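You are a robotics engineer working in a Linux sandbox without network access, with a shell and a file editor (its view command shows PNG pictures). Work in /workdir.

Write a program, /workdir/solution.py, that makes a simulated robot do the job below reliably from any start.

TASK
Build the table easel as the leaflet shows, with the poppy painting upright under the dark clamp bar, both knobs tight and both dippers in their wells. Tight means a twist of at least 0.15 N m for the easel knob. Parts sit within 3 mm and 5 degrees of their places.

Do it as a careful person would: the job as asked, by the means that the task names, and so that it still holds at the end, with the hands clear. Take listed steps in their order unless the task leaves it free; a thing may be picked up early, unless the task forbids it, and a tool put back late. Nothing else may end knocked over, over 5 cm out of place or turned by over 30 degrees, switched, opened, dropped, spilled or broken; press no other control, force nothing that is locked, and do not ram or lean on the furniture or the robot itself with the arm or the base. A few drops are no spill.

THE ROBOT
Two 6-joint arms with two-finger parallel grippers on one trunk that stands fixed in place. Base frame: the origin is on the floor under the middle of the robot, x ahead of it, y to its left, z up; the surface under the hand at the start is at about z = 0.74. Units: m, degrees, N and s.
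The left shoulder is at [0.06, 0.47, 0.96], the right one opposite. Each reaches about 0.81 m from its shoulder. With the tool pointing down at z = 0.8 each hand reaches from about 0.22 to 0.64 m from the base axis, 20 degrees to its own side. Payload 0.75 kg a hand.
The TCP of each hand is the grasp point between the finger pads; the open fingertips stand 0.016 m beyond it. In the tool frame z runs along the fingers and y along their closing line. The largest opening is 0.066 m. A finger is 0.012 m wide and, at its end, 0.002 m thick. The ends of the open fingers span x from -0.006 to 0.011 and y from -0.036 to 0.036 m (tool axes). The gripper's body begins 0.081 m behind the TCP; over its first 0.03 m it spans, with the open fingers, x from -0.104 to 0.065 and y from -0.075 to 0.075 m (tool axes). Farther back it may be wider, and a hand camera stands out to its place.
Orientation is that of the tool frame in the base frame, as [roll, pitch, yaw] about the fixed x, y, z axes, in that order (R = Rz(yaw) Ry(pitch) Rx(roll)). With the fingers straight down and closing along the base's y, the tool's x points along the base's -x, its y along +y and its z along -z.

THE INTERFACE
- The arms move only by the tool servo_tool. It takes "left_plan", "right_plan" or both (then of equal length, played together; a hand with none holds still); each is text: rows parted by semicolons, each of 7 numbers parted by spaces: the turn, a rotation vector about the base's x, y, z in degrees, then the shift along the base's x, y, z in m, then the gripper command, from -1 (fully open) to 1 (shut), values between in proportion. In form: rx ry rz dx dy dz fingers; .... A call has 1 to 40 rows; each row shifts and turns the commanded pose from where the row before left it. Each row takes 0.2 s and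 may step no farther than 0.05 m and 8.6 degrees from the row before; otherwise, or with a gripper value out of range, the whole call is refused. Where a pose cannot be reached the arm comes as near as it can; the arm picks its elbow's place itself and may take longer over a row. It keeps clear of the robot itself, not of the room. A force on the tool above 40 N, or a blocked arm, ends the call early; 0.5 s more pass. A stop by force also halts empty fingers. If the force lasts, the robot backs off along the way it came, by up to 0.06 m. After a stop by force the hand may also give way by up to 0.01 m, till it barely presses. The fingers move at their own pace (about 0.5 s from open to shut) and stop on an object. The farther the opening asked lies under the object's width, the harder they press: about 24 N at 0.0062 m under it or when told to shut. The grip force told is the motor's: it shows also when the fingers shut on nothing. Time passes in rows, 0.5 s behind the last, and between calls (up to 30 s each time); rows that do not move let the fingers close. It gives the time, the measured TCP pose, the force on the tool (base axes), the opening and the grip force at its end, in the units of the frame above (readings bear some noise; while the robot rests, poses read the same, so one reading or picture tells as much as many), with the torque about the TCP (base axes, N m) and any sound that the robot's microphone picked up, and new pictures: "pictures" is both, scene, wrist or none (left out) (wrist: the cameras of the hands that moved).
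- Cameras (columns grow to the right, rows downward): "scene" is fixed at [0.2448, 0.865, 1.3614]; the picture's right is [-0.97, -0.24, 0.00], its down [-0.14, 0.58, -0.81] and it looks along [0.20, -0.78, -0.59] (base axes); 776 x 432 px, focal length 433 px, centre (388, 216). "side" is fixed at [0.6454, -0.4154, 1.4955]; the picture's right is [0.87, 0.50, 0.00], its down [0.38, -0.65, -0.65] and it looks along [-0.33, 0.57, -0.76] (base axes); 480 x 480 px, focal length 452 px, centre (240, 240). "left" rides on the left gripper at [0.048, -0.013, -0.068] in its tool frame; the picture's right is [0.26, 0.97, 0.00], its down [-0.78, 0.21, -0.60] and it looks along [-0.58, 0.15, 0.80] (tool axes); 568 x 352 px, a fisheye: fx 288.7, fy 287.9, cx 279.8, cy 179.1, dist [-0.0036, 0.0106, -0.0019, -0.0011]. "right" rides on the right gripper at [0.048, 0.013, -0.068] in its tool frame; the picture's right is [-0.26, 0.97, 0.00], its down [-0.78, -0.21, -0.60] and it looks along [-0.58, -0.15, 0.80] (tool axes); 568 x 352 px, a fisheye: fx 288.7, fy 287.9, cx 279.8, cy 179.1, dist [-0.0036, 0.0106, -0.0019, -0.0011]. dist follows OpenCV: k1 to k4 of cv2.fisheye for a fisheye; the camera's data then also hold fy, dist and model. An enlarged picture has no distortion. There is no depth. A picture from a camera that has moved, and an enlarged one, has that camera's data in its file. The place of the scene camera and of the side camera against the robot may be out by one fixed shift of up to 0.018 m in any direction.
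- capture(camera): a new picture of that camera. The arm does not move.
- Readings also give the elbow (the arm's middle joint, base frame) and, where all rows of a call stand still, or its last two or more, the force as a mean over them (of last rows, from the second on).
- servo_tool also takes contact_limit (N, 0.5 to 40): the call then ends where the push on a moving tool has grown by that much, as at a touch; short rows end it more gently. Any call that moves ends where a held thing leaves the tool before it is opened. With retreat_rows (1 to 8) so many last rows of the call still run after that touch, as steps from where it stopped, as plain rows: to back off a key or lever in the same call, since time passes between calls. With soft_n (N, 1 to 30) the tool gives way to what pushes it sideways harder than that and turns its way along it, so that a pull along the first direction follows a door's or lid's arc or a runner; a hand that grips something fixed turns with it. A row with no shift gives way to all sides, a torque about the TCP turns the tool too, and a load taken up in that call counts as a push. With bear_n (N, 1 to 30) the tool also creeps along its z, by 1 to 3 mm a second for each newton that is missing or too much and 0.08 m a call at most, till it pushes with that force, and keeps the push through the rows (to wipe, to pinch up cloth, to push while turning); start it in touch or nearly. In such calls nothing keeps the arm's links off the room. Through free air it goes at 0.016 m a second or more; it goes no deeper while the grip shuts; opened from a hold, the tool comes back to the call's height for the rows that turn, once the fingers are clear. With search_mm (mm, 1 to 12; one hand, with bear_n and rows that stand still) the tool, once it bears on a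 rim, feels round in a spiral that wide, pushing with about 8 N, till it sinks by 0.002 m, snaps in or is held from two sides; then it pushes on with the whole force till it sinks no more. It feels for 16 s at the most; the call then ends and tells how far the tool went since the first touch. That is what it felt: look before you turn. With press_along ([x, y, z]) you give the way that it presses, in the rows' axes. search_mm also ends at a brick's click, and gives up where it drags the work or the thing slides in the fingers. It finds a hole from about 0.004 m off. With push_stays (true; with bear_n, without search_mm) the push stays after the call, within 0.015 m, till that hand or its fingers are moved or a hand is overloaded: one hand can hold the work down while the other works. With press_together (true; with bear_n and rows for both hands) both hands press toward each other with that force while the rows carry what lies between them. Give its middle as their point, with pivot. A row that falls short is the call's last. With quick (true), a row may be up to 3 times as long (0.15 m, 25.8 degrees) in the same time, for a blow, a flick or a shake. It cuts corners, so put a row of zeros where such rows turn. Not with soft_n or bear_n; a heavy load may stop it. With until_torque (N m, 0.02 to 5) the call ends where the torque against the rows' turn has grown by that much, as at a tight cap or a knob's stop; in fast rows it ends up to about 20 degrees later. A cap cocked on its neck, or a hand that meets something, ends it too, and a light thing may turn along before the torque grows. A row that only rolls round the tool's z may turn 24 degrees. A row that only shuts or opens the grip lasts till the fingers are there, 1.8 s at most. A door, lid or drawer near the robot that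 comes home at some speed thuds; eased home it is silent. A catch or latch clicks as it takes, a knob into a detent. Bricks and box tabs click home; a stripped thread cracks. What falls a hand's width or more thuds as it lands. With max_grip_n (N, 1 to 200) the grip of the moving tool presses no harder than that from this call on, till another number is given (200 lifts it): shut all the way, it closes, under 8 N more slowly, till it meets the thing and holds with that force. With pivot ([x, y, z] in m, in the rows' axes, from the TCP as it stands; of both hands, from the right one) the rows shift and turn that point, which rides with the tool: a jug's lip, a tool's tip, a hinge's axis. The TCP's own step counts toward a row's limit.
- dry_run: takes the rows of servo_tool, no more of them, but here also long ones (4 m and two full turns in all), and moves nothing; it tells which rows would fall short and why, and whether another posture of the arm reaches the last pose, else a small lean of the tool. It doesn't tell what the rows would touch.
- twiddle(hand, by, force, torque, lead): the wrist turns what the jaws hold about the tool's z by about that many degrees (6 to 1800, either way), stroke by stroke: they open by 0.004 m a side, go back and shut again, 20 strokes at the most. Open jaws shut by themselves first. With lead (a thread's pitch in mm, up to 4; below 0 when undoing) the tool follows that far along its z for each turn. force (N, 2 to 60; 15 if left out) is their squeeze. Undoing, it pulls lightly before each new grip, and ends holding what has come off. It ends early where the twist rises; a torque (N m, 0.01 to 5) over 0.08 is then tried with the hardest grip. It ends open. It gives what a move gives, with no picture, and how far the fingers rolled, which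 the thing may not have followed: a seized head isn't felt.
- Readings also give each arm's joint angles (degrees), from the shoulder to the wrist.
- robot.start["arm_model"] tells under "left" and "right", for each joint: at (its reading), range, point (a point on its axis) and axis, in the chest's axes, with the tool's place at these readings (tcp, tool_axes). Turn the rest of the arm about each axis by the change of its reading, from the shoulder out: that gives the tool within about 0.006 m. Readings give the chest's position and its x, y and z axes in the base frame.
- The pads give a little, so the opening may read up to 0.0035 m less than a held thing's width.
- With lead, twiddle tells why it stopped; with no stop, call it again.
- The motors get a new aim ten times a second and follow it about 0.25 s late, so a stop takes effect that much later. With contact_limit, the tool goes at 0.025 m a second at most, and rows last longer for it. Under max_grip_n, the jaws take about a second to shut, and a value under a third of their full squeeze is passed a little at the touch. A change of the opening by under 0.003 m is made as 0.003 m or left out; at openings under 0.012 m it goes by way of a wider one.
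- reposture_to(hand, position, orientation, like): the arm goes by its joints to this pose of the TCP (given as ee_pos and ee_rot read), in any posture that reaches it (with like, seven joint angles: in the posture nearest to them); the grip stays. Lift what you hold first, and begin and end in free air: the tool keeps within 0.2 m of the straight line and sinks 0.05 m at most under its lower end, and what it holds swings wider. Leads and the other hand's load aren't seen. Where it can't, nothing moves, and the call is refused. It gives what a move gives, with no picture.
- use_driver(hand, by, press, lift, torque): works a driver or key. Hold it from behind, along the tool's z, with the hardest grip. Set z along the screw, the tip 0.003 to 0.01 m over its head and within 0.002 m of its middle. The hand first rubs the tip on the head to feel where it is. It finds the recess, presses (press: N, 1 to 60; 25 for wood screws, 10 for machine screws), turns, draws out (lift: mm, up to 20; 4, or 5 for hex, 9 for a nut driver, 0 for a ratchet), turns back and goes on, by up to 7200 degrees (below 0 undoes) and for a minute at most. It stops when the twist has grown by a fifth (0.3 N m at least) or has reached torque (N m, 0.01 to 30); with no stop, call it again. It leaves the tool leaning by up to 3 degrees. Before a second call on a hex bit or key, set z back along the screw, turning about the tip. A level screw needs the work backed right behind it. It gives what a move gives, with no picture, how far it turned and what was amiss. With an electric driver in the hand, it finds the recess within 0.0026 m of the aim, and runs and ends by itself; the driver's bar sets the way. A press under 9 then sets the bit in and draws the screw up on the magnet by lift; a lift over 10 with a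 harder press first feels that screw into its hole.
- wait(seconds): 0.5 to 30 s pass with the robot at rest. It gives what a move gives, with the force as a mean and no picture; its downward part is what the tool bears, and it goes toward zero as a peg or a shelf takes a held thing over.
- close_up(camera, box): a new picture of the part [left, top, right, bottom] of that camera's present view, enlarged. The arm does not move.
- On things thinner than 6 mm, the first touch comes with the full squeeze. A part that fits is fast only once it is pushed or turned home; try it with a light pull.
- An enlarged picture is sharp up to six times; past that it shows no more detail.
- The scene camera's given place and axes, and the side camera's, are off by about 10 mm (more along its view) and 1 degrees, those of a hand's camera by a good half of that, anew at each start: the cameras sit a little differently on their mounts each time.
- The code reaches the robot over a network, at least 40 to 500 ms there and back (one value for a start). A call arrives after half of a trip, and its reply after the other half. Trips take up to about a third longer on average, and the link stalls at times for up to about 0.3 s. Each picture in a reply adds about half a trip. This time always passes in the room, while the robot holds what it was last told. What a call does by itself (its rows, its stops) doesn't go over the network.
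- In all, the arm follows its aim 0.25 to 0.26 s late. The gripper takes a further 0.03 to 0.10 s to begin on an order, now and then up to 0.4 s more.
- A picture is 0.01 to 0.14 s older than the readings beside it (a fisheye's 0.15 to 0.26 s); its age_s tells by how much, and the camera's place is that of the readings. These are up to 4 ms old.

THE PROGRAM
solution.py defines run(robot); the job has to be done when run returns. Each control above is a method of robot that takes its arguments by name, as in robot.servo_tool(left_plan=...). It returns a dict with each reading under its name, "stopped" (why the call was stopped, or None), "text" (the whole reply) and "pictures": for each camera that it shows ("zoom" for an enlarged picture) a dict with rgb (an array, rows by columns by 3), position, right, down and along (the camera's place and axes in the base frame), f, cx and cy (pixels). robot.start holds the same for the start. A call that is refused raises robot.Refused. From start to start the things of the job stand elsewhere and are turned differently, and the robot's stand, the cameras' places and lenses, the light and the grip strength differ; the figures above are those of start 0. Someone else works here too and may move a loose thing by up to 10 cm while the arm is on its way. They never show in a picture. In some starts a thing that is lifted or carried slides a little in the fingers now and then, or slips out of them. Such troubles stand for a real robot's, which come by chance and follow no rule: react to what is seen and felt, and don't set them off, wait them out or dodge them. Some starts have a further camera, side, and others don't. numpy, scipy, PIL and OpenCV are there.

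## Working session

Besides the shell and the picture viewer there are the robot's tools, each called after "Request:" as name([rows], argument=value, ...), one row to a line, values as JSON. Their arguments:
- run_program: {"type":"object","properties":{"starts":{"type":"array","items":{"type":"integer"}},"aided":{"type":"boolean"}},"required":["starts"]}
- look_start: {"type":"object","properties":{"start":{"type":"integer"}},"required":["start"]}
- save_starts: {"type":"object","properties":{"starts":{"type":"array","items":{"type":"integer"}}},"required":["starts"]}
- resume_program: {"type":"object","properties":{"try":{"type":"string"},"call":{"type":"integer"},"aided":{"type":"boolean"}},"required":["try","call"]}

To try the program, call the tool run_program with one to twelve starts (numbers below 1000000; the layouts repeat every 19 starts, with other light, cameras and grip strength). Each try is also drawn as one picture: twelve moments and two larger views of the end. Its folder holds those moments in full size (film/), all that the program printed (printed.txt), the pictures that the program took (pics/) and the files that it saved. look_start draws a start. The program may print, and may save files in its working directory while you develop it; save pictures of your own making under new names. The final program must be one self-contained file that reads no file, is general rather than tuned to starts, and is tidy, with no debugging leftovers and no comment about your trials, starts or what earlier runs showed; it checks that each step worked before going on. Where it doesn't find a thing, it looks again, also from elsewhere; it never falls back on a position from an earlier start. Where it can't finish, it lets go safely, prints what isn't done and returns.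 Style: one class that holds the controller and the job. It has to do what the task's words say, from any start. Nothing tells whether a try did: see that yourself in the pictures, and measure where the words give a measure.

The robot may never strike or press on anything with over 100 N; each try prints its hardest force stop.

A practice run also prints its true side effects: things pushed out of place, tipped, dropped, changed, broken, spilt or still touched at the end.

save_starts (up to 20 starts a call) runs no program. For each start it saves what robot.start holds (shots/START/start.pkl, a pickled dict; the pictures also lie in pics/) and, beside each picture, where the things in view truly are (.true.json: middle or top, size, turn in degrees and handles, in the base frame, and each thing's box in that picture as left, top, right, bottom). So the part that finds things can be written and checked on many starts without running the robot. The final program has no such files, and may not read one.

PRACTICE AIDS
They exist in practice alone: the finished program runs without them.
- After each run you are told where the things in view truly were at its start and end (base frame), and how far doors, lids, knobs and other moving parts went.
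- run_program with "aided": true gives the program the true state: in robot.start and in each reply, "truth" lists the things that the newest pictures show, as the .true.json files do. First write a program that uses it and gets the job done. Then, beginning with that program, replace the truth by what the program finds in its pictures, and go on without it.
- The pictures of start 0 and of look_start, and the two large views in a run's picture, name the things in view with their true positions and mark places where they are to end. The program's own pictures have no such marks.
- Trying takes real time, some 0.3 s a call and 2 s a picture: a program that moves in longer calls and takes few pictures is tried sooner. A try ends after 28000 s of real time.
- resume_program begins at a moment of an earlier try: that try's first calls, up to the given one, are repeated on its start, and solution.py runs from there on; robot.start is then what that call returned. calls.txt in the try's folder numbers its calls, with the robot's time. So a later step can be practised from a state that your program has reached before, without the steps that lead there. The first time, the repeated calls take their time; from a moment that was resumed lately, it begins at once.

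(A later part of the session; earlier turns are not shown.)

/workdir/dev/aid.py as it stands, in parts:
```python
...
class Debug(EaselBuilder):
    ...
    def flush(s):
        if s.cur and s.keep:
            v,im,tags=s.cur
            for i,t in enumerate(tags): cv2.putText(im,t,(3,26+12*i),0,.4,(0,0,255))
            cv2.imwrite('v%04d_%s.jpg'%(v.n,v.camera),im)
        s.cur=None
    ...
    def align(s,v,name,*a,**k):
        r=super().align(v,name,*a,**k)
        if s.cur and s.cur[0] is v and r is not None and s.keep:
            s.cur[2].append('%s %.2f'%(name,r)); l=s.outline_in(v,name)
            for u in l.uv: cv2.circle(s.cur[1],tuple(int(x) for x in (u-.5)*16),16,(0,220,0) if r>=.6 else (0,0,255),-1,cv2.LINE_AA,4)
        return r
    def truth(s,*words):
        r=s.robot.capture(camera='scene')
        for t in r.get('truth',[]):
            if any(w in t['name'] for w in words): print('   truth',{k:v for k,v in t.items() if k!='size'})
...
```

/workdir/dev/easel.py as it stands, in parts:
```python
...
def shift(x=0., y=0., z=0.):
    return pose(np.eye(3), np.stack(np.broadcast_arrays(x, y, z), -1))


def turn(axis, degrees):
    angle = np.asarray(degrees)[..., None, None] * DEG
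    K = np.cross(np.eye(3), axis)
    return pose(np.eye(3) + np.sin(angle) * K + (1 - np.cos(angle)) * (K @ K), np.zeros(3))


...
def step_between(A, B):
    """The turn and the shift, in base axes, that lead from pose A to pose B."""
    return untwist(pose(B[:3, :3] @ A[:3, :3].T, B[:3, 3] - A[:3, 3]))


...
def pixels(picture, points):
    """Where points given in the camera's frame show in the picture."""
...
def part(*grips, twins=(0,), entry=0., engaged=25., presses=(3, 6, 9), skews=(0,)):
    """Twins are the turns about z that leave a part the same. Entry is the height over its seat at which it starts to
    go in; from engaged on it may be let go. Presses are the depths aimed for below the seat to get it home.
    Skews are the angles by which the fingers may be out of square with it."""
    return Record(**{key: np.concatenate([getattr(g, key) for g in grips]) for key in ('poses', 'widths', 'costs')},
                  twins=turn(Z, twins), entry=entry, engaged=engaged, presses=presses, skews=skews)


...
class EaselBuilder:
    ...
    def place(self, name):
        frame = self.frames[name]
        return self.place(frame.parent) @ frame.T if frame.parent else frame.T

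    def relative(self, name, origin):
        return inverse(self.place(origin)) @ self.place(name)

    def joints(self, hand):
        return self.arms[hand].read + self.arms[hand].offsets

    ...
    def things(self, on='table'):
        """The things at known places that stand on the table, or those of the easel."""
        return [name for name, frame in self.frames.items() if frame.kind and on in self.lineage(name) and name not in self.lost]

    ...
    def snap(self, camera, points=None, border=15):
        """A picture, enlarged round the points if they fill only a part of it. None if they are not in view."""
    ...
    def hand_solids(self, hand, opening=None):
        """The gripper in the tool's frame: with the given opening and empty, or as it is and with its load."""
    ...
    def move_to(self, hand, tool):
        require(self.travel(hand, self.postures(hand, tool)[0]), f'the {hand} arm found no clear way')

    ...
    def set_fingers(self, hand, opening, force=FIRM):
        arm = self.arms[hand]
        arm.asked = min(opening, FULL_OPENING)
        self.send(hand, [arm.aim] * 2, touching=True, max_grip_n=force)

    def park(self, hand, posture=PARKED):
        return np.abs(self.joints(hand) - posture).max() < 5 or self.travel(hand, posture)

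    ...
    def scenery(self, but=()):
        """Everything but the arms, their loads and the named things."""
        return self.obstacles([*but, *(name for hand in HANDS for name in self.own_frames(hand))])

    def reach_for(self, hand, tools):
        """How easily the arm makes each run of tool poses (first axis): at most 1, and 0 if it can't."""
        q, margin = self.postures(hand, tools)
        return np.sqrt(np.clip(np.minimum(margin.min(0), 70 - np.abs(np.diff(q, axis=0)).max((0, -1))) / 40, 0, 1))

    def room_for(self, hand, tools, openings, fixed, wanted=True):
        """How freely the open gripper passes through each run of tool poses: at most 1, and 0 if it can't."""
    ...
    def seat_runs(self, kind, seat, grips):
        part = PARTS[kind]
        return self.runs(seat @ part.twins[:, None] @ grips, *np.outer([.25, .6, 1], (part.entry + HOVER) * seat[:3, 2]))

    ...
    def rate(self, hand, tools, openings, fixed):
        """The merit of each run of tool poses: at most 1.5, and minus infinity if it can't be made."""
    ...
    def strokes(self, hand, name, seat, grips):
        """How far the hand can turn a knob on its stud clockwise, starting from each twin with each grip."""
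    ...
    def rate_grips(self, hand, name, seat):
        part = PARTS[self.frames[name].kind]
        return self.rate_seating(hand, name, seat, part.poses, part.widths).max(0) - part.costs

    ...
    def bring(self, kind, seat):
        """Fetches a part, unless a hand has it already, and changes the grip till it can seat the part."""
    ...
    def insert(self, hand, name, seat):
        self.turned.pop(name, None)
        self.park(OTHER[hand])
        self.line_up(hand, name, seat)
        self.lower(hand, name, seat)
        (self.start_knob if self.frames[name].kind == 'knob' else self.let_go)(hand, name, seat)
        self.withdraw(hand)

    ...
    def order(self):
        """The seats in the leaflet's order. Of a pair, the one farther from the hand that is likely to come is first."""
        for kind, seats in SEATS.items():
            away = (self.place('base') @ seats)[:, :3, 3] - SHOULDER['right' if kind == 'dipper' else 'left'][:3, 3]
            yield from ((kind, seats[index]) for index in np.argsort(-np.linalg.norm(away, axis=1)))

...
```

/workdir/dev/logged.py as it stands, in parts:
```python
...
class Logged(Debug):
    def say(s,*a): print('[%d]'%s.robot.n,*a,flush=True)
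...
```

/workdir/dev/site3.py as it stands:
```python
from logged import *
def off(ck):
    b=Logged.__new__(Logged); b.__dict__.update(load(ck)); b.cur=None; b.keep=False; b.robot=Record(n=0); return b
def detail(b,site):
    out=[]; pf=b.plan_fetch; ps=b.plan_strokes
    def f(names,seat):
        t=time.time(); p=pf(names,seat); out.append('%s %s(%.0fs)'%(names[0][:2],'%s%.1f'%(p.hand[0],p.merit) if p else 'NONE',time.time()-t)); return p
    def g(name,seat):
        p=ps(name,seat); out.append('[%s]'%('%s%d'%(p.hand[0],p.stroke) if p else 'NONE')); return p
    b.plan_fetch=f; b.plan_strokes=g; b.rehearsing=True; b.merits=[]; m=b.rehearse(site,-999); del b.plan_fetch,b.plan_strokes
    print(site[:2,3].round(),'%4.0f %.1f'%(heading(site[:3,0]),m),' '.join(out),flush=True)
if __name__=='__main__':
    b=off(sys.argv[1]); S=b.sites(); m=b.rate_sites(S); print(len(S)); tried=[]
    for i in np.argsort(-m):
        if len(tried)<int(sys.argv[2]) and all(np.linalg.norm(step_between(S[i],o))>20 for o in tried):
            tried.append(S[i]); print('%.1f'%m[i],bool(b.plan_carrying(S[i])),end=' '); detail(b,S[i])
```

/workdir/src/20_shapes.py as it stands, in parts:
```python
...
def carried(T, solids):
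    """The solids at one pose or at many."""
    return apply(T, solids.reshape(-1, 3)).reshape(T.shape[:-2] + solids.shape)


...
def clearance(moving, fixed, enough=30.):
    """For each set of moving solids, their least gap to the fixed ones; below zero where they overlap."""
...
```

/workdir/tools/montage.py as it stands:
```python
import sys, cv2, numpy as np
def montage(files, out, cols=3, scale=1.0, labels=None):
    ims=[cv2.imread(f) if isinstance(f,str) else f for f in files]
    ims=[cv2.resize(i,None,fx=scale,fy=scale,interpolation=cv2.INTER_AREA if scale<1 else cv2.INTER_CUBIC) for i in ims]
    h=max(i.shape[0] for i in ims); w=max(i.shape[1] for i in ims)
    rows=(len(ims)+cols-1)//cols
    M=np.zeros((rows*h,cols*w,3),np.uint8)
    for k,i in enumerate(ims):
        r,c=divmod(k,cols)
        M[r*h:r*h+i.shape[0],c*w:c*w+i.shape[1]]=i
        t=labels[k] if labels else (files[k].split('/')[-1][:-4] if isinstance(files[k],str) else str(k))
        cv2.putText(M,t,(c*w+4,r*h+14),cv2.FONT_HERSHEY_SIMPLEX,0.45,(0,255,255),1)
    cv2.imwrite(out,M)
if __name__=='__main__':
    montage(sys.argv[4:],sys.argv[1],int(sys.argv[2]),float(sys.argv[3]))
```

```bash
cd /workdir; r=runs/030_start35; ls $r/v0{29,30,31,32,34,35,39,40,58,59,60}* | xargs -n1 basename | tr '\n' ' '; cat > dev/s9.py <<'E'
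from site3 import *
b=off(sys.argv[1]); name='knob 1'; hand=b.frames[name].parent
print({h:b.joints(h).round() for h in HANDS} if 0 else '', hand)
for kind,seat in list(b.order())[6:8]:
    target=b.place('base')@seat; print(target[:3,3].round())
    for h in HANDS:
        print(h,b.rate_grips(h,name,target).round(1))
        print(b.strokes(h,name,target,PARTS['knob'].poses).max(0))
    g=b.relative(hand,name); print(b.strokes(hand,name,target,g[None]).T)
    print(b.rate(hand,b.seat_runs('knob',target,g[None]),np.array([27.6])+GAP,b.scenery([name])).T.round(1))
    tools=target@PARTS['knob'].twins[:,None]@g[None]; runs=np.array([tools,shift(*THREAD_RISE*target[:3,2])@tools])
    print('reach',b.reach_for(hand,runs).T.round(1)); print('room',b.room_for(hand,runs,37.6,b.scenery([name])).T.round(1))
for n in b.things(): print(n,b.frames[n].parent,b.frames[n].T[:3,3].round(1))
E
python3 dev/s9.py $r/ck_s13.pk
```

```text
v0291_right.jpg v0295_right.jpg v0297_scene.jpg v0299_side.jpg v0304_right.jpg v0306_scene.jpg v0309_right.jpg v0311_scene.jpg v0313_side.jpg v0317_right.jpg v0321_left.jpg v0323_scene.jpg v0325_side.jpg v0329_left.jpg v0340_side.jpg v0342_side.jpg v0344_side.jpg v0348_right.jpg v0350_scene.jpg v0352_side.jpg v0356_left.jpg v0359_left.jpg v0400_left.jpg v0406_scene.jpg v0408_scene.jpg v0582_right.jpg v0587_left.jpg v0590_left.jpg v0598_left.jpg v0601_left.jpg v0604_left.jpg v0607_left.jpg  left
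[ 532.   24. 1017.]
left [-inf -inf -inf -inf -inf -inf -inf -inf -0.2 -inf -inf -inf -inf -inf -0.4 -0.3 -inf -inf -inf]
[15  0  0  0  0  0  0  0 60  0 45 45 30 15 60 75 45 30  0]
right [-inf -inf -inf -inf -inf -inf -inf -inf -inf -inf -inf -inf -inf -inf -inf -inf -inf -inf -inf]
[ 0  0  0  0  0  0  0  0  0  0 15  0  0  0  0  0  0 15 15]
[[0 0 0 0 0 0 0 0 0 0 0 0 0 0 0 0 0 0 0 0 0 0 0 0]]
[[-inf -inf -inf -inf -inf -inf -inf -inf -inf -inf -inf -inf -inf -inf -inf -inf -inf  0.8  0.5 -inf -inf -inf -inf -inf]]
reach [[0.  0.  0.  0.  0.  0.  0.  0.  0.  0.  0.  0.  0.2 0.8 1.  1.  1.  0.9 0.6 0.  0.  0.  0.  0. ]]
room [[0.  0.  0.  0.1 0.3 0.4 0.3 0.3 0.1 0.  0.  0.  0.  0.  0.  0.  0.  0.  0.1 0.  0.  0.  0.  0. ]]
[ 382.   24. 1017.]
left [ 0.1  0.1 -inf -inf -inf  0.5  0.6  0.5  0.4 -inf -0.2 -0.2 -0.2 -0.1  0.1 -0.3 -0.3 -0.2 -inf]
[ 75  75  45  45   0 105 135 135 165  15  75  60  75  75 165  75  60  75  45]
right [-inf -inf -inf -inf -inf -inf -inf -inf -inf -inf -inf -inf -inf -inf -0.7 -0.3 -0.1 -inf -0.4]
[15  0  0  0  0  0  0  0 45 15 45 45 30 30 60 75 90 45 60]
[[ 0  0  0  0  0  0  0  0  0  0  0  0  0  0  0  0  0 15 30 45  0  0  0  0]]
[[-inf -inf -inf -inf -inf -inf -inf -inf -inf  0.6  1.  -inf -inf -inf -inf -inf  1.   1.1  1.2  1.   0.6 -inf -inf -inf]]
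reach [[0.  0.  0.  0.  0.  0.  0.  0.  0.  0.8 1.  1.  1.  1.  1.  1.  1.  1.  1.  1.  0.8 0.  0.  0. ]]
room [[0.1 0.  0.  0.2 0.4 0.6 0.5 0.4 0.  0.  0.  0.  0.  0.  0.  0.  0.  0.1 0.3 0.  0.  0.  0.  0. ]]
base table [457.2 -25.9  -0. ]
left board table [539.2 204.2  -0.3]
right board table [ 562.1 -311.3   -0.4]
painting mast [ 1.9  4.  79.7]
ledge mast [ 0.2 12.2 63.7]
clamp bar mast [  0.1  40.3 224.7]
post 1 mast [-75.5   6.2  26.9]
post 2 mast [75.   6.4 27. ]
head rail mast [  0.6  48.7 264.2]
dipper 1 table [ 438.9 -229.1    8.7]
dipper 2 table [ 451.2 -365.2    8.4]
knob 2 mast [ 74.9  50.6 278.2]ls: cannot access 'runs/030_start35/v039*': No such file or directory
```

```bash
cd /workdir; r=runs/030_start35; python3 tools/montage.py view/m.png 4 .66 $r/v0295_right.jpg $r/v0297_scene.jpg $r/v0299_side.jpg $r/v0304_right.jpg $r/v0306_scene.jpg $r/v0309_right.jpg $r/v0311_scene.jpg $r/v0313_side.jpg $r/v0317_right.jpg $r/v0321_left.jpg $r/v0323_scene.jpg $r/v0325_side.jpg $r/v0587_left.jpg $r/v0590_left.jpg $r/v0598_left.jpg $r/v0601_left.jpg;  sed -n 582,602p $r/calls.txt | cut -c1-100 | tr '\n' ';'; sed -n '/^\[396/,/^\[402/p' $r/printed.txt
```

```text
582 951.8 s capture;583 960.7 s servo_tool;584 961.7 s servo_tool;585 967.1 s servo_tool;586 968.3 s wait;587 968.4 s capture;588 970.5 s servo_tool;589 971.6 s wait;590 971.7 s capture;591 973.5 s servo_tool;592 974.7 s servo_tool;593 975.7 s servo_tool;594 976.7 s servo_tool;595 977.7 s servo_tool;596 979.0 s servo_tool;597 980.1 s wait;598 980.2 s capture;599 983.5 s servo_tool;600 984.6 s wait;601 984.7 s capture;602 986.6 s servo_tool;[396]       came 14 [-0.1  0.1  0.1 -0.9  0.6 -0.3]
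[397]       slid 7 [ 0.1 -0.6 -0.1  0.4 -0.2  3.5] [-1.9, 2.1, 4.1]
[398]       slid -1 [-0.6 -1.2 -0.9  2.3 -6.4 12.3] [-2.7, -0.7, 17.6]
[400]   load MOVEDmeas [-0.3 -4.7 -0.7 -4.4 -0.  -7.4] blur 7.7 3.4
[401]       slid 15 [ 0.2 -0.6 -0.1  2.7  1.7  0.4] [-1.3, 0.2, -3.6]
[402]       slid 28 [ 0.4 -0.   0.3  0.6  3.5 -7.9] [0.1, -1.1, -6.9]
```

View /workdir/view/m.png

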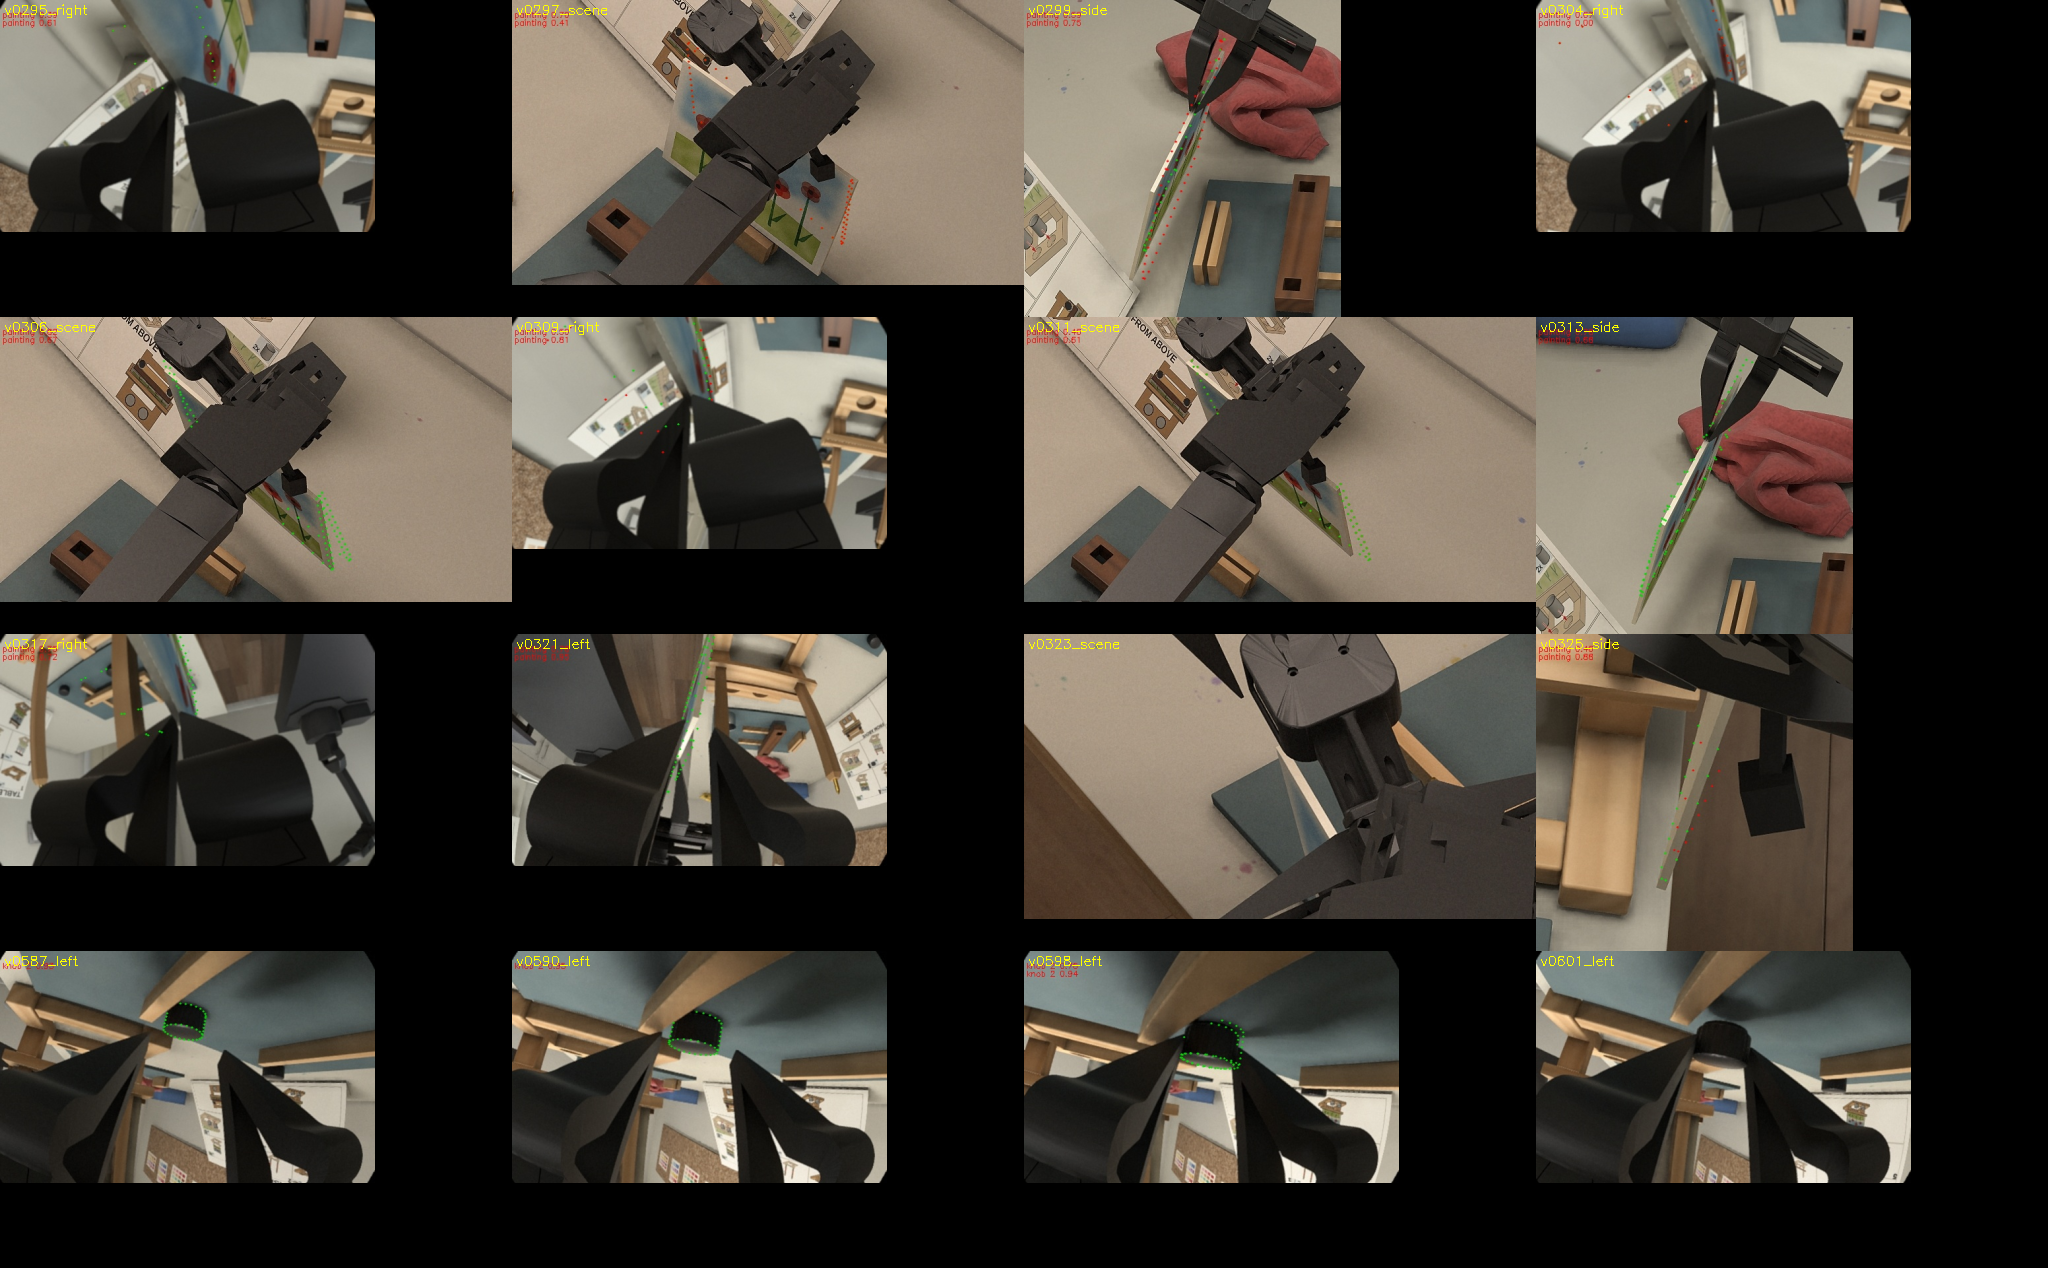

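```bash
cd /workdir; sed -n 70,85p src/20_shapes.py; sed -n 137,178p src/20_shapes.py; sed -n 118,168p src/50_belief.py; cat > dev/s10.py <<'E'
from site3 import *
b=off('runs/030_start35/ck_s11.pk'); part=PARTS['knob']; G=(part.twins[:,None]@part.poses).reshape(-1,4,4)
k=np.argmin(np.linalg.norm(G[:,:3,2]-[.18,.68,-.71],axis=1)+np.linalg.norm(G[:,:3,3]-[-1,-4,21],axis=1)/10); T=b.place('knob 2')@G[k]; print(T.round(2))
H=carried(T,b.hand_solids('left',37.6))
for i,h in enumerate(H): print(i,'%.1f'%clearance(h[None,None],b.scenery(['knob 2']),30.)[0],h[:,2].min().round(1))
E
python3 dev/s10.py
```

```text
    core = np.r_[square(half, z0), square(half, z1)]
    return piece([core, apply(turn(Z, 45), core)], tubes=[(radius, z0, z1, material)])


def finger(side):
    def ring(x0, x1, y0, y1, z):
        return rectangle(x0, x1, *sorted([side * y0, side * y1]), z)
    return [prism([ring(-19.1, 18.5, 5, 23.9, -34), ring(-1.45, 8.5, 0, 1.6, 16)], BLACK, skip=UNDERSIDE),
            piece([np.r_[ring(-31, 32, 5, 26, -48), ring(-22, 21, 4, 23, -34.5)],
                   np.r_[ring(-31, 32, 5, 26, -74), ring(-31, 32, 5, 26, -48)]])]


def palm(side):
    return [bulk(-35, 35, -77, 77, -103, -74), bulk(-35, 20, -22, 22, -142, -103), bulk(-116, -35, -23, 23, -142, -98),
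            bulk(20, 70, 13 * side - 14, 13 * side + 14, -103, -69), bulk(-30, 30, -30, 30, -225, -142)]

FACES = np.array([[0, 3, 2, 1], [4, 5, 6, 7], [0, 1, 5, 4], [1, 2, 6, 5], [2, 3, 7, 6], [3, 0, 4, 7]])
EDGES = np.array([[0, 1], [1, 2], [0, 4], [2, 6]])


def carried(T, solids):
    """The solids at one pose or at many."""
    return apply(T, solids.reshape(-1, 3)).reshape(T.shape[:-2] + solids.shape)


def face_normals(solids):
    corners = solids[:, FACES]
    return unit(np.cross(corners[:, :, 2] - corners[:, :, 0], corners[:, :, 3] - corners[:, :, 1]))


def hidden(points, eye, solids):
    """Which points a solid hides from the eye. One that the eye lies in or on hides nothing."""
    normals = face_normals(solids)
    levels = (normals * solids[:, FACES[:, 0]]).sum(-1)
    near = (points @ normals.reshape(-1, 3).T).reshape(len(points), -1, 6) - levels
    far = normals @ eye - levels
    share = near / np.where(np.abs(near - far) < 1e-9, 1e-9, near - far)
    enter = np.where(near > 0, np.where(far > 0, 2, share), 0).max(-1)
    leave = np.where((near <= 0) & (far > 0), share, 1).min(-1)
    return ((enter < leave) & (far.max(-1) > 12)).any(-1)


def clearance(moving, fixed, enough=30.):
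    """For each set of moving solids, their least gap to the fixed ones; below zero where they overlap."""
    low, high = moving.min(2)[:, :, None], moving.max(2)[:, :, None]
    apart = np.maximum(fixed.min(1) - high, low - fixed.max(1)).max(-1)
    gaps, pairs = np.full(len(moving), enough), np.argwhere(apart < enough)
    for start in range(0, len(pairs), 2000):
        case, i, j = pairs[start:start + 2000].T
        A, B = moving[case, i], fixed[j]
        a, b = (S[:, EDGES[:, 1]] - S[:, EDGES[:, 0]] for S in (A, B))
        axes = np.concatenate([face_normals(A), face_normals(B), unit(np.cross(a[:, :, None], b[:, None])).reshape(-1, 16, 3)], 1)
        a, b = A @ axes.transpose(0, 2, 1), B @ axes.transpose(0, 2, 1)
        gap = np.maximum(a.min(1) - b.max(1), b.min(1) - a.max(1))
        np.minimum.at(gaps, case, np.where(np.abs(axes).sum(-1) > .9, gap, -np.inf).max(1))
    return gaps


    def arm_solids(self, hand, q):
        upper, fore = (self.place(hand + ' shoulder') @ T for T in links(hand, q)[:2])
        return np.concatenate([carried(upper, MODELS['upper arm'].solids), carried(fore, MODELS['forearm'].solids)], -3)

    def all_solids(self, but=()):
        things = [self.solids(name) for name, frame in self.frames.items() if frame.kind and name not in but]
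        return np.concatenate(things + [self.arm_solids(hand, self.joints(hand)) for hand in HANDS if hand not in but])

    # ------------------------------------------------------------ seeing

    def view(self, camera, picture):
        if camera not in self.tints:
            self.tints[camera] = table_tint(self.lenses[camera])
        return Record(camera=camera, frame=camera + ' camera', picture=picture, tones=colours(picture) - self.tints[camera])

    def outline_in(self, view, name, nudge=np.zeros(6)):
        body, back = MODELS[self.frames[name].kind], inverse(self.place(name) @ twist(nudge))
        blockers = np.concatenate([body.solids, carried(back, self.all_solids(but=[name]))])
        return outline(body, view.picture, back @ self.place(view.frame), blockers)

    def align(self, view, name, need=FITS):
        """Corrects the belief so that the thing's edges lie on those of the view, if enough of them can.
        Gives the share of its edge points that fit, or None if too few are in view."""
        memory, J = self.remember(), self.sensitivity(name, view.frame)
        root = np.linalg.cholesky(J @ self.covariance @ J.T + VIEW_NOISE)
        whiten = np.linalg.inv(root).T
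        gain, guess, reach, share = self.covariance @ J.T @ whiten, np.zeros(6), None, None
        for stage in range(5):
            line = self.outline_in(view, name, VIEW_NOISE @ whiten @ guess)
            if len(line.uv) < 12:
                share = share and 0.
                break
            slopes, tries = line.slopes @ root, guess[None]
            if reach is None:
                reach = max(2.5 * np.percentile(np.linalg.norm(slopes, axis=1) / line.scale, 80), 2.5)
                tries = np.r_[tries, self.random.normal(size=(int(min(4 * reach, 60)), 6))]
                need += .15 * ramp(reach, 6, 20)
            found = edges_across(view.tones, line, int(np.clip(reach * np.median(line.scale), 4, 120)))
            widths = np.geomspace(reach / (3 if stage else 5), max(reach / 10, .25), 9)
            guess, rest, fits = pull_onto_edges(slopes, line.scale, *found, guess, tries, widths)
            self.restore(memory, gain @ guess)
            share = fits.mean()
            if reach < 2:
                break
            reach = np.clip(reach / 3.5, 1.2, 25 / 2 ** stage)
        if share and share >= need and guess @ guess < 36:
            self.covariance -= gain @ (np.eye(6) - rest) @ gain.T
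            return share
        self.restore(memory)
        return share and min(share, need - .01)

[[ -0.23   0.94   0.23 523.77]
 [  0.67   0.33  -0.66 148.97]
 [ -0.7    0.    -0.71 770.22]
 [  0.     0.     0.     1.  ]]
0 30.0 798.2
1 30.0 829.4
2 30.0 864.5
3 5.1 770.1
4 30.0 850.2
5 4.4 752.9
6 27.5 780.0
7 28.5 781.9
8 4.1 752.9
9 15.2 780.0
10 17.0 781.9
```

```bash
cd /workdir; cat dev/k1.py | head -30; ls runs/030_start35/pics | sed -n '1,3p'; ls runs/030_start35/pics | wc -l; ls runs/030_start35/film
```

```text
from site3 import *
import json
from PIL import Image
def pic(run,n):
    d=f'/workdir/runs/{run}/'
    vs=sorted(glob.glob(d+'v[0-9]*.jpg')); ps=sorted((f for f in glob.glob(d+'pics/*.png') if not os.path.basename(f).startswith('000')),key=lambda f:int(os.path.basename(f).split('_')[0]))
    k=[int(os.path.basename(f)[1:5]) for f in vs].index(n); f=ps[k][:-4]
    d=json.load(open(f+'.json')); d['rgb']=np.array(Image.open(f+'.png').convert('RGB')); return d
def over(b,v,names,k=3):
    im=cv2.resize(cv2.cvtColor((255*(v.picture['rgb']/255.)**.6).astype(np.uint8),cv2.COLOR_RGB2BGR),None,fx=k,fy=k,interpolation=cv2.INTER_CUBIC)
    for nm in names:
        for u in b.outline_in(v,nm).uv: cv2.circle(im,tuple(int(x) for x in (u*k-.5)*16),24,(0,0,255) if 'finger' in nm else (0,255,0),-1,cv2.LINE_AA,4)
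    return im
if __name__=='__main__':
  ims=[]
  for run,n,op,gi in (('027_start7',582,26.2,8),('027_start7',587,26.2,8),('027_start5',547,26.4,8),('027_start5',552,26.4,8)):
    b=off(f'/workdir/runs/{run}/ck_s11.pk')
    p=pic(run,n); h='left'; b.frames[h+' finger+'].T=shift(y=op/2); b.frames[h+' finger-'].T=shift(y=-op/2)
    v=EaselBuilder.view(b,h,p)
    b.add('knob 1',h,inverse(PARTS['knob'].poses[gi]),spread(1,1)); ims.append(over(b,v,['knob 1','left finger+','left finger-'])[120:620,600:1150])
  cv2.imwrite('/workdir/view/a.png',np.vstack([np.hstack(ims[:2]),np.hstack(ims[2:])]))
1000_zoom.json
1000_zoom.png
1002_zoom.json
318
00_0s.png
01_40s.png
02_120s.png
03_205s.png
04_288s.png
05_398s.png
06_493s.png
07_675s.png
08_927s.png
09_1150s.png
10_1344s.png
11_1566s.png
```

```bash
cd /workdir; r=runs/030_start35; python3 - <<'E'
import cv2,numpy as np
ims=[cv2.imread('/workdir/runs/030_start35/v0%d_left.jpg'%n) for n in (587,590,598,601)]
ims=[cv2.resize((255*(i/255.)**.7).astype(np.uint8)[:220,60:540],None,fx=1.7,fy=1.7,interpolation=cv2.INTER_CUBIC) for i in ims]
cv2.imwrite('/workdir/view/m.png',np.vstack([np.hstack(ims[:2]),np.hstack(ims[2:])]))
E
python3 tools/montage.py view/m2.png 2 1 $r/film/08_927s.png $r/film/09_1150s.png
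```

```text
(no output)
```

View /workdir/view/m.png

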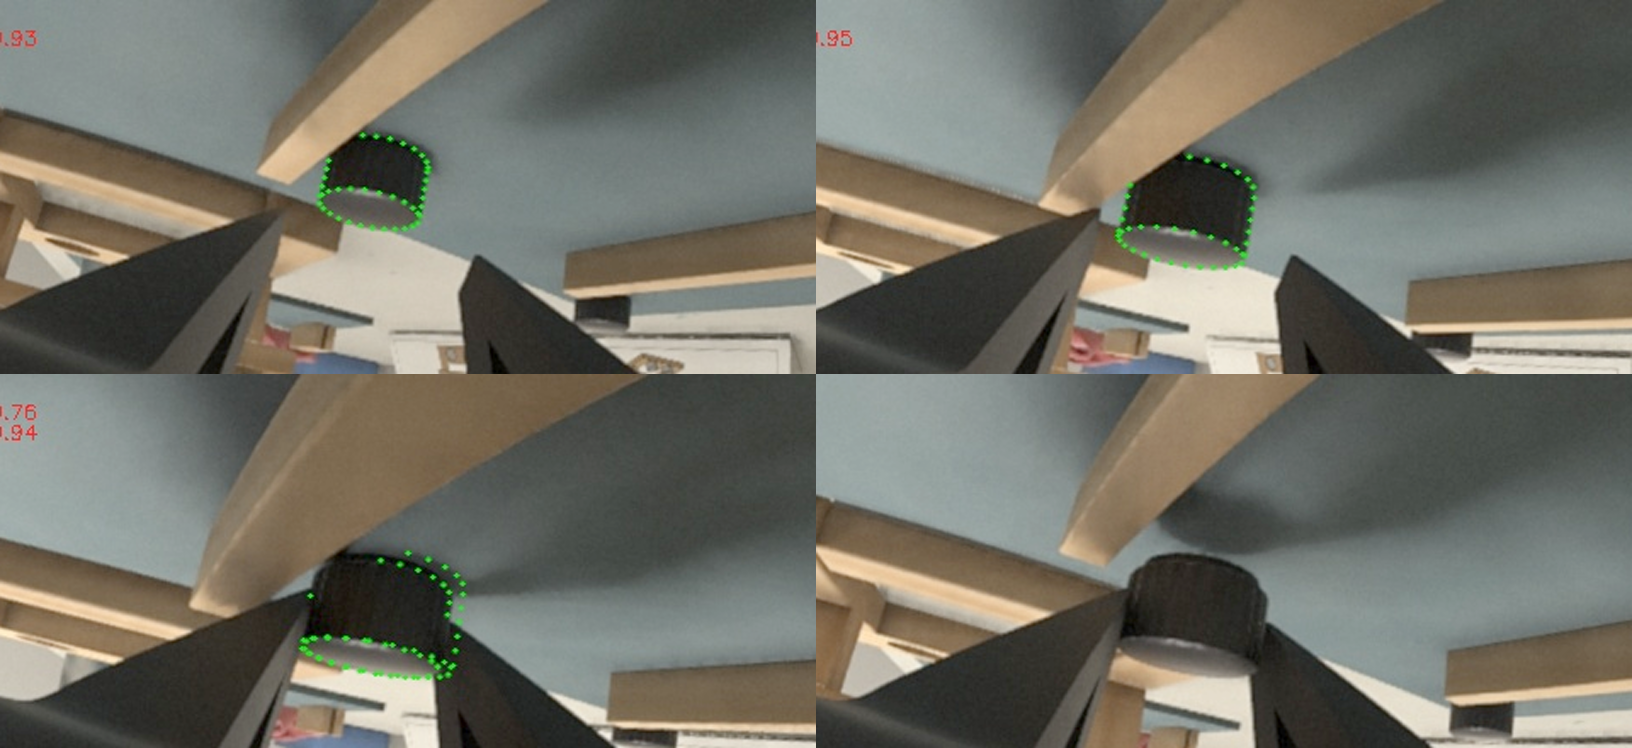

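```bash
cd /workdir; cat > solution.py <<'E'
import sys; sys.path.insert(0,'/workdir/dev')
from logged import *
def wire(b,v,hand):
    im=cv2.cvtColor((255*(v.picture['rgb']/255.)**.5).astype(np.uint8),cv2.COLOR_RGB2BGR); im=cv2.resize(im,None,fx=2,fy=2,interpolation=cv2.INTER_CUBIC)
    for i,S in enumerate(carried(b.relative(hand,v.frame),b.hand_solids(hand))):
        uv=pixels(v.picture,S)*2
        for f in FACES: cv2.polylines(im,[uv[f].astype(np.int32)],True,(0,0,255) if i==3 else (0,200,0),1,cv2.LINE_AA)
    return im
def run(robot):
    b=Logged(robot); b.keep_out=np.r_[FURNITURE,LOW_AIR]; b.park('right'); k=0
    for yaw in (0,90,45,-45):
        T=shift(400,250,1080)@turn(Z,yaw+180)@turn(X,180)
        b.move_to('left',T); b.set_fingers('left',30)
        for cam in b.fixed_cameras:
            P=carried(b.place('left'),b.hand_solids('left'))[[0,3,5,8]].reshape(-1,3)
            v=b.snap(cam,P,30)
            if v:
                print(cam,[b.align(v,'left '+f) for f in('finger+','finger-')]); cv2.imwrite('w%d.png'%k,wire(b,v,'left')); k+=1
E
echo ok
```

```text
ok
```

Request:
run_program(starts=[16], aided=true)

```text
start 16: the program ran to its end; ended at 39 s after 23 calls; force stops 0; side effects: none; picture: runs/031_start16/film.png
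truly, at the start (base frame, m): easel base middle [0.593, -0.058, 0.773], turned -91.0 degrees; easel post middle [0.556, 0.304, 0.773], turned -90.0 degrees; water dipper middle [0.438, -0.225, 0.769], turned -46.0 degrees; easel post middle [0.557, 0.254, 0.773], turned -90.0 degrees; water dipper middle [0.451, -0.361, 0.769], turned -85.0 degrees; easel ledge middle [0.52, -0.31, 0.776], turned -85.0 degrees; poppy painting middle [0.696, -0.295, 0.824], turned -85.0 degrees; easel clamp bar middle [0.598, -0.303, 0.771], turned -85.0 degrees; easel head rail middle [0.557, 0.194, 0.772], turned 0.0 degrees; easel knob middle [0.524, 0.149, 0.758], turned 75.0 degrees; easel knob middle [0.667, 0.127, 0.758], turned -90.0 degrees; easel parts board middle [0.562, -0.306, 0.759], turned -85.0 degrees; easel parts board middle [0.557, 0.214, 0.752], turned -90.0 degrees; red painting shirt middle [0.712, -0.587, 0.762], its own corners (two of the hem, then the upper outer ends) [[0.692, -0.629, 0.741], [0.726, -0.594, 0.762], [0.645, -0.671, 0.743], [0.786, -0.619, 0.741]], the middle of its top edge [0.634, -0.487, 0.744], 24% lying open
truly, at the end (base frame, m): easel base middle [0.593, -0.058, 0.773], turned -91.0 degrees; easel post middle [0.556, 0.304, 0.773], turned -90.0 degrees; water dipper middle [0.438, -0.225, 0.769], turned -46.0 degrees; easel post middle [0.557, 0.254, 0.773], turned -90.0 degrees; water dipper middle [0.451, -0.361, 0.769], turned -85.0 degrees; easel ledge middle [0.52, -0.31, 0.776], turned -85.0 degrees; poppy painting middle [0.696, -0.295, 0.824], turned -85.0 degrees; easel clamp bar middle [0.598, -0.303, 0.771], turned -85.0 degrees; easel head rail middle [0.557, 0.194, 0.772], turned 0.0 degrees; easel knob middle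 [0.524, 0.149, 0.758], turned 75.0 degrees; easel knob middle [0.667, 0.127, 0.758], turned -90.0 degrees; easel parts board middle [0.557, 0.214, 0.752], turned -90.0 degrees
scene [np.float64(0.6470588235294118), None]
side [np.float64(0.17391304347826086), np.float64(0.2916666666666667)]
scene [np.float64(0.6818181818181818), np.float64(1.0)]
side [np.float64(0.2777777777777778), 0.0]
scene [np.float64(1.0), np.float64(1.0)]
side [np.float64(0.4444444444444444), np.float64(0.36)]
scene [np.float64(1.0), np.float64(0.9)]
```

```bash
cd /workdir; r=runs/031_start16; python3 - <<'E'
import cv2
for k in (0,2,4,6): print(cv2.imread('/workdir/runs/031_start16/w%d.png'%k).shape)
E
python3 tools/montage.py view/m.png 2 .65 $r/w0.png $r/w2.png $r/w4.png $r/w6.png
```

```text
(864, 1552, 3)
(864, 1552, 3)
(864, 1552, 3)
(864, 1552, 3)
```

View /workdir/view/m.png

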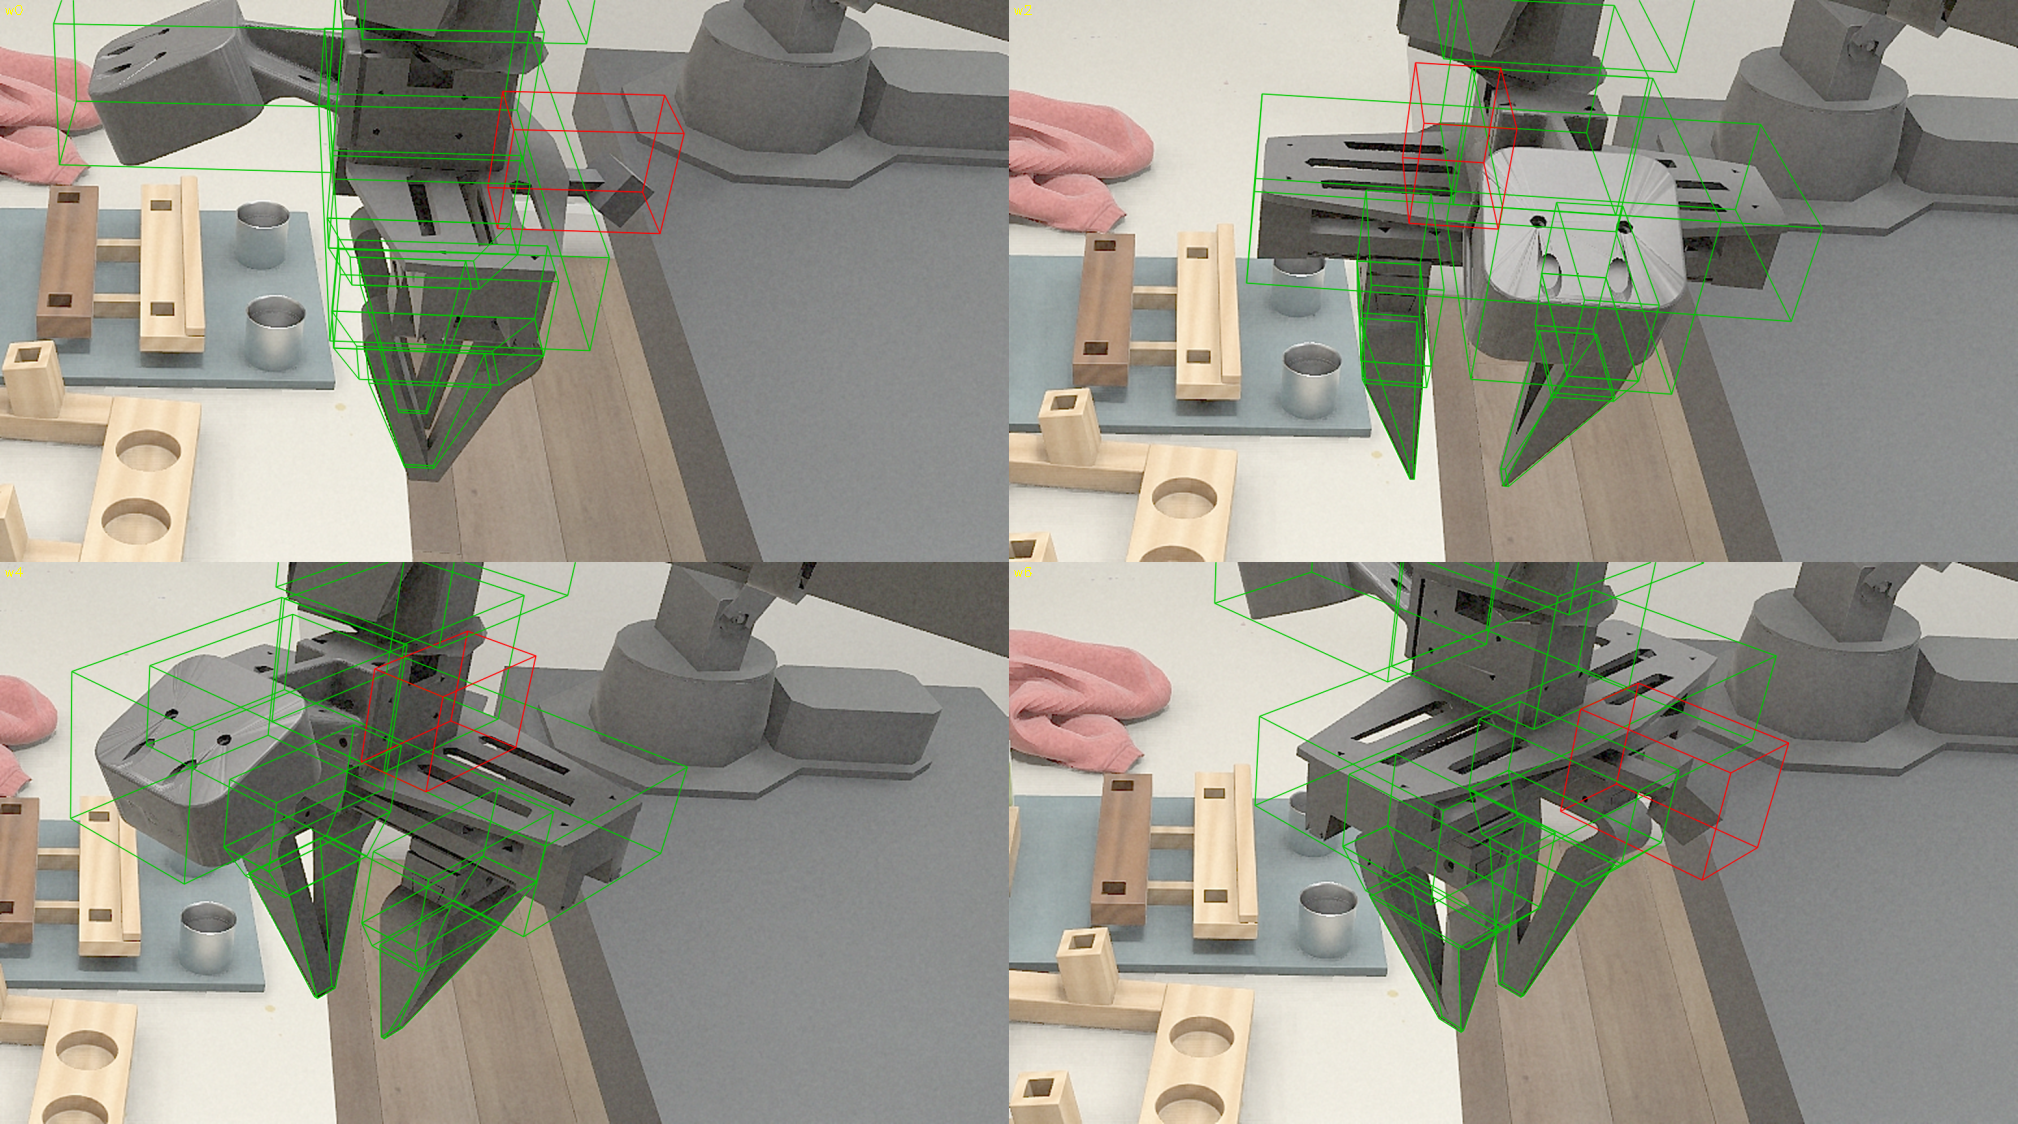

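```bash
cd /workdir; cat > solution.py <<'E'
import sys; sys.path.insert(0,'/workdir/dev')
from logged import *
class T(Logged):
    def glide(s,hand,goal,*a,**k):
        r=super().glide(hand,goal,*a,**k); s.say('glide',step_between(goal,s.place(hand)).round(1),s.reply[hand+'_force'],s.reply[hand+'_ft_torque'],s.joints(hand).round())
        s.truth('board','knob'); v=s.snap('scene',carried(s.place(hand),s.hand_solids(hand))[[3,5,8]].reshape(-1,3),30); v=s.snap('side',carried(s.place(hand),s.hand_solids(hand))[[3,5,8]].reshape(-1,3),30); return r
def run(robot):
    b=T(robot,'/workdir/runs/030_start35/ck_s11.pk'); kind,seat=list(b.order())[6]
    b.bring(kind,seat); b.flush()
E
echo
```

```text
(no output)
```

Request:
resume_program(try="030_start35", call=582, aided=true)

```text
start 35: the program crashed; ended at 982 s after 21 calls; force stops 0; side effects: easel board a is still touched; picture: runs/032_start35/film.png
truly, at the start (base frame, m): easel base middle [0.593, -0.058, 0.773], turned -91.0 degrees; easel post middle [0.556, 0.304, 0.773], turned -90.0 degrees; water dipper middle [0.439, -0.225, 0.769], turned -46.0 degrees; easel post middle [0.557, 0.254, 0.773], turned -90.0 degrees; water dipper middle [0.451, -0.361, 0.769], turned -85.0 degrees; easel ledge middle [0.52, -0.31, 0.776], turned -85.0 degrees; poppy painting middle [0.697, -0.294, 0.824], turned -85.0 degrees; easel clamp bar middle [0.598, -0.303, 0.771], turned -85.0 degrees; easel head rail middle [0.557, 0.194, 0.772], turned 0.0 degrees; easel knob middle [0.524, 0.149, 0.758], turned 75.0 degrees; easel knob middle [0.667, 0.127, 0.758], turned -90.0 degrees; easel parts board middle [0.562, -0.306, 0.759], turned -85.0 degrees; easel parts board middle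 [0.557, 0.214, 0.752], turned -90.0 degrees
truly, at the end (base frame, m): easel base middle [0.454, -0.022, 0.773], turned 2.0 degrees; easel post middle [0.529, 0.011, 0.896], turned -88.0 degrees; water dipper middle [0.439, -0.224, 0.769], turned -46.0 degrees; easel post middle [0.378, 0.006, 0.896], turned -178.0 degrees; water dipper middle [0.452, -0.361, 0.769], turned -85.0 degrees; easel ledge middle [0.454, -0.013, 0.815], turned 2.0 degrees; poppy painting middle [0.725, -0.315, 0.776], turned -74.0 degrees; easel clamp bar middle [0.454, -0.006, 0.838], turned 2.0 degrees; easel head rail middle [0.455, 0.031, 1.011], turned 1.0 degrees; easel knob middle [0.487, 0.172, 0.758], turned 74.0 degrees; easel knob middle [0.628, 0.148, 0.758], turned -90.0 degrees; easel parts board middle [0.518, 0.236, 0.752], turned -90.0 degrees; easel leaflet middle [0.888, -0.031, 0.873], turned -96.0 degrees
 [0.749, 0.767]}
   truth {'name': 'easel knob', 'centre': [0.669, 0.12, 0.758], 'yaw': -89.0, 'tilt': 0, 'foot_top_z': [0.749, 0.767]}
   truth {'name': 'easel parts board', 'centre': [0.556, 0.205, 0.752], 'yaw': -89.0, 'tilt': 0, 'foot_top_z': [0.74, 0.765]}
[600] glide [-0.7 -0.5  0.6  3.4 -1.1  6.4] [14.2, -0.6, 22.1] [-0.15, 0.49, -0.01] [  23.   44.   93.   78.   32. -112.]
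   truth {'name': 'easel knob', 'centre': [0.527, 0.14, 0.758], 'yaw': 76.0, 'tilt': 0, 'foot_top_z': [0.749, 0.767]}
   truth {'name': 'easel knob', 'centre': [0.669, 0.12, 0.758], 'yaw': -89.0, 'tilt': 0, 'foot_top_z': [0.749, 0.767]}
   truth {'name': 'easel parts board', 'centre': [0.556, 0.205, 0.752], 'yaw': -89.0, 'tilt': 0, 'foot_top_z': [0.74, 0.765]}
[602] glide [  3.3   2.5  -3.4 -26.3  -0.6 -35.2] [6.9, -2.6, -4.7] [0.06, -0.09, 0.19] [  21.   39.  102.   74.   34. -114.]
   truth {'name': 'easel knob', 'centre': [0.487, 0.172, 0.758], 'yaw': 74.0, 'tilt': 0, 'foot_top_z': [0.749, 0.767]}
   truth {'name': 'easel knob', 'centre': [0.628, 0.148, 0.758], 'yaw': -90.0, 'tilt': 0, 'foot_top_z': [0.749, 0.767]}
   truth {'name': 'easel parts board', 'centre': [0.518, 0.236, 0.752], 'yaw': -90.0, 'tilt': 0, 'foot_top_z': [0.74, 0.765]}
Traceback (most recent call last):
  File "solution.py", line 9, in run
    b.bring(kind,seat); b.flush()
    ~~~~~~~^^^^^^^^^^^
  File "/workdir/dev/easel.py", line 1723, in bring
    self.pick_up(plan)
    ~~~~~~~~~~~~^^^^^^
  File "/workdir/dev/logged.py", line 33, in pick_up
    return super().pick_up(plan)
           ~~~~~~~~~~~~~~~^^^^^^
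  File "/workdir/dev/easel.py", line 1677, in pick_up
    self.grasp(plan)
    ~~~~~~~~~~^^^^^^
  File "/workdir/dev/easel.py", line 1672, in grasp
    self.approach(plan.hand, plan.name, plan.grip @ skewed(plan.skew), plan.width + GAP + abs(plan.skew) / 3)
    ~~~~~~~~~~~~~^^^^^^^^^^^^^^^^^^^^^^^^^^^^^^^^^^^^^^^^^^^^^^^^^^^^^^^^^^^^^^^^^^^^^^^^^^^^^^^^^^^^^^^^^^^^
  File "/workdir/dev/easel.py", line 1669, in approach
    require(False, f'the fingers could not get round the {name}')
    ~~~~~~~^^^^^^^^^^^^^^^^^^^^^^^^^^^^^^^^^^^^^^^^^^^^^^^^^^^^^^
  File "/workdir/dev/easel.py", line 642, in require
    raise RuntimeError(complaint)
RuntimeError: the fingers could not get round the knob 2
```

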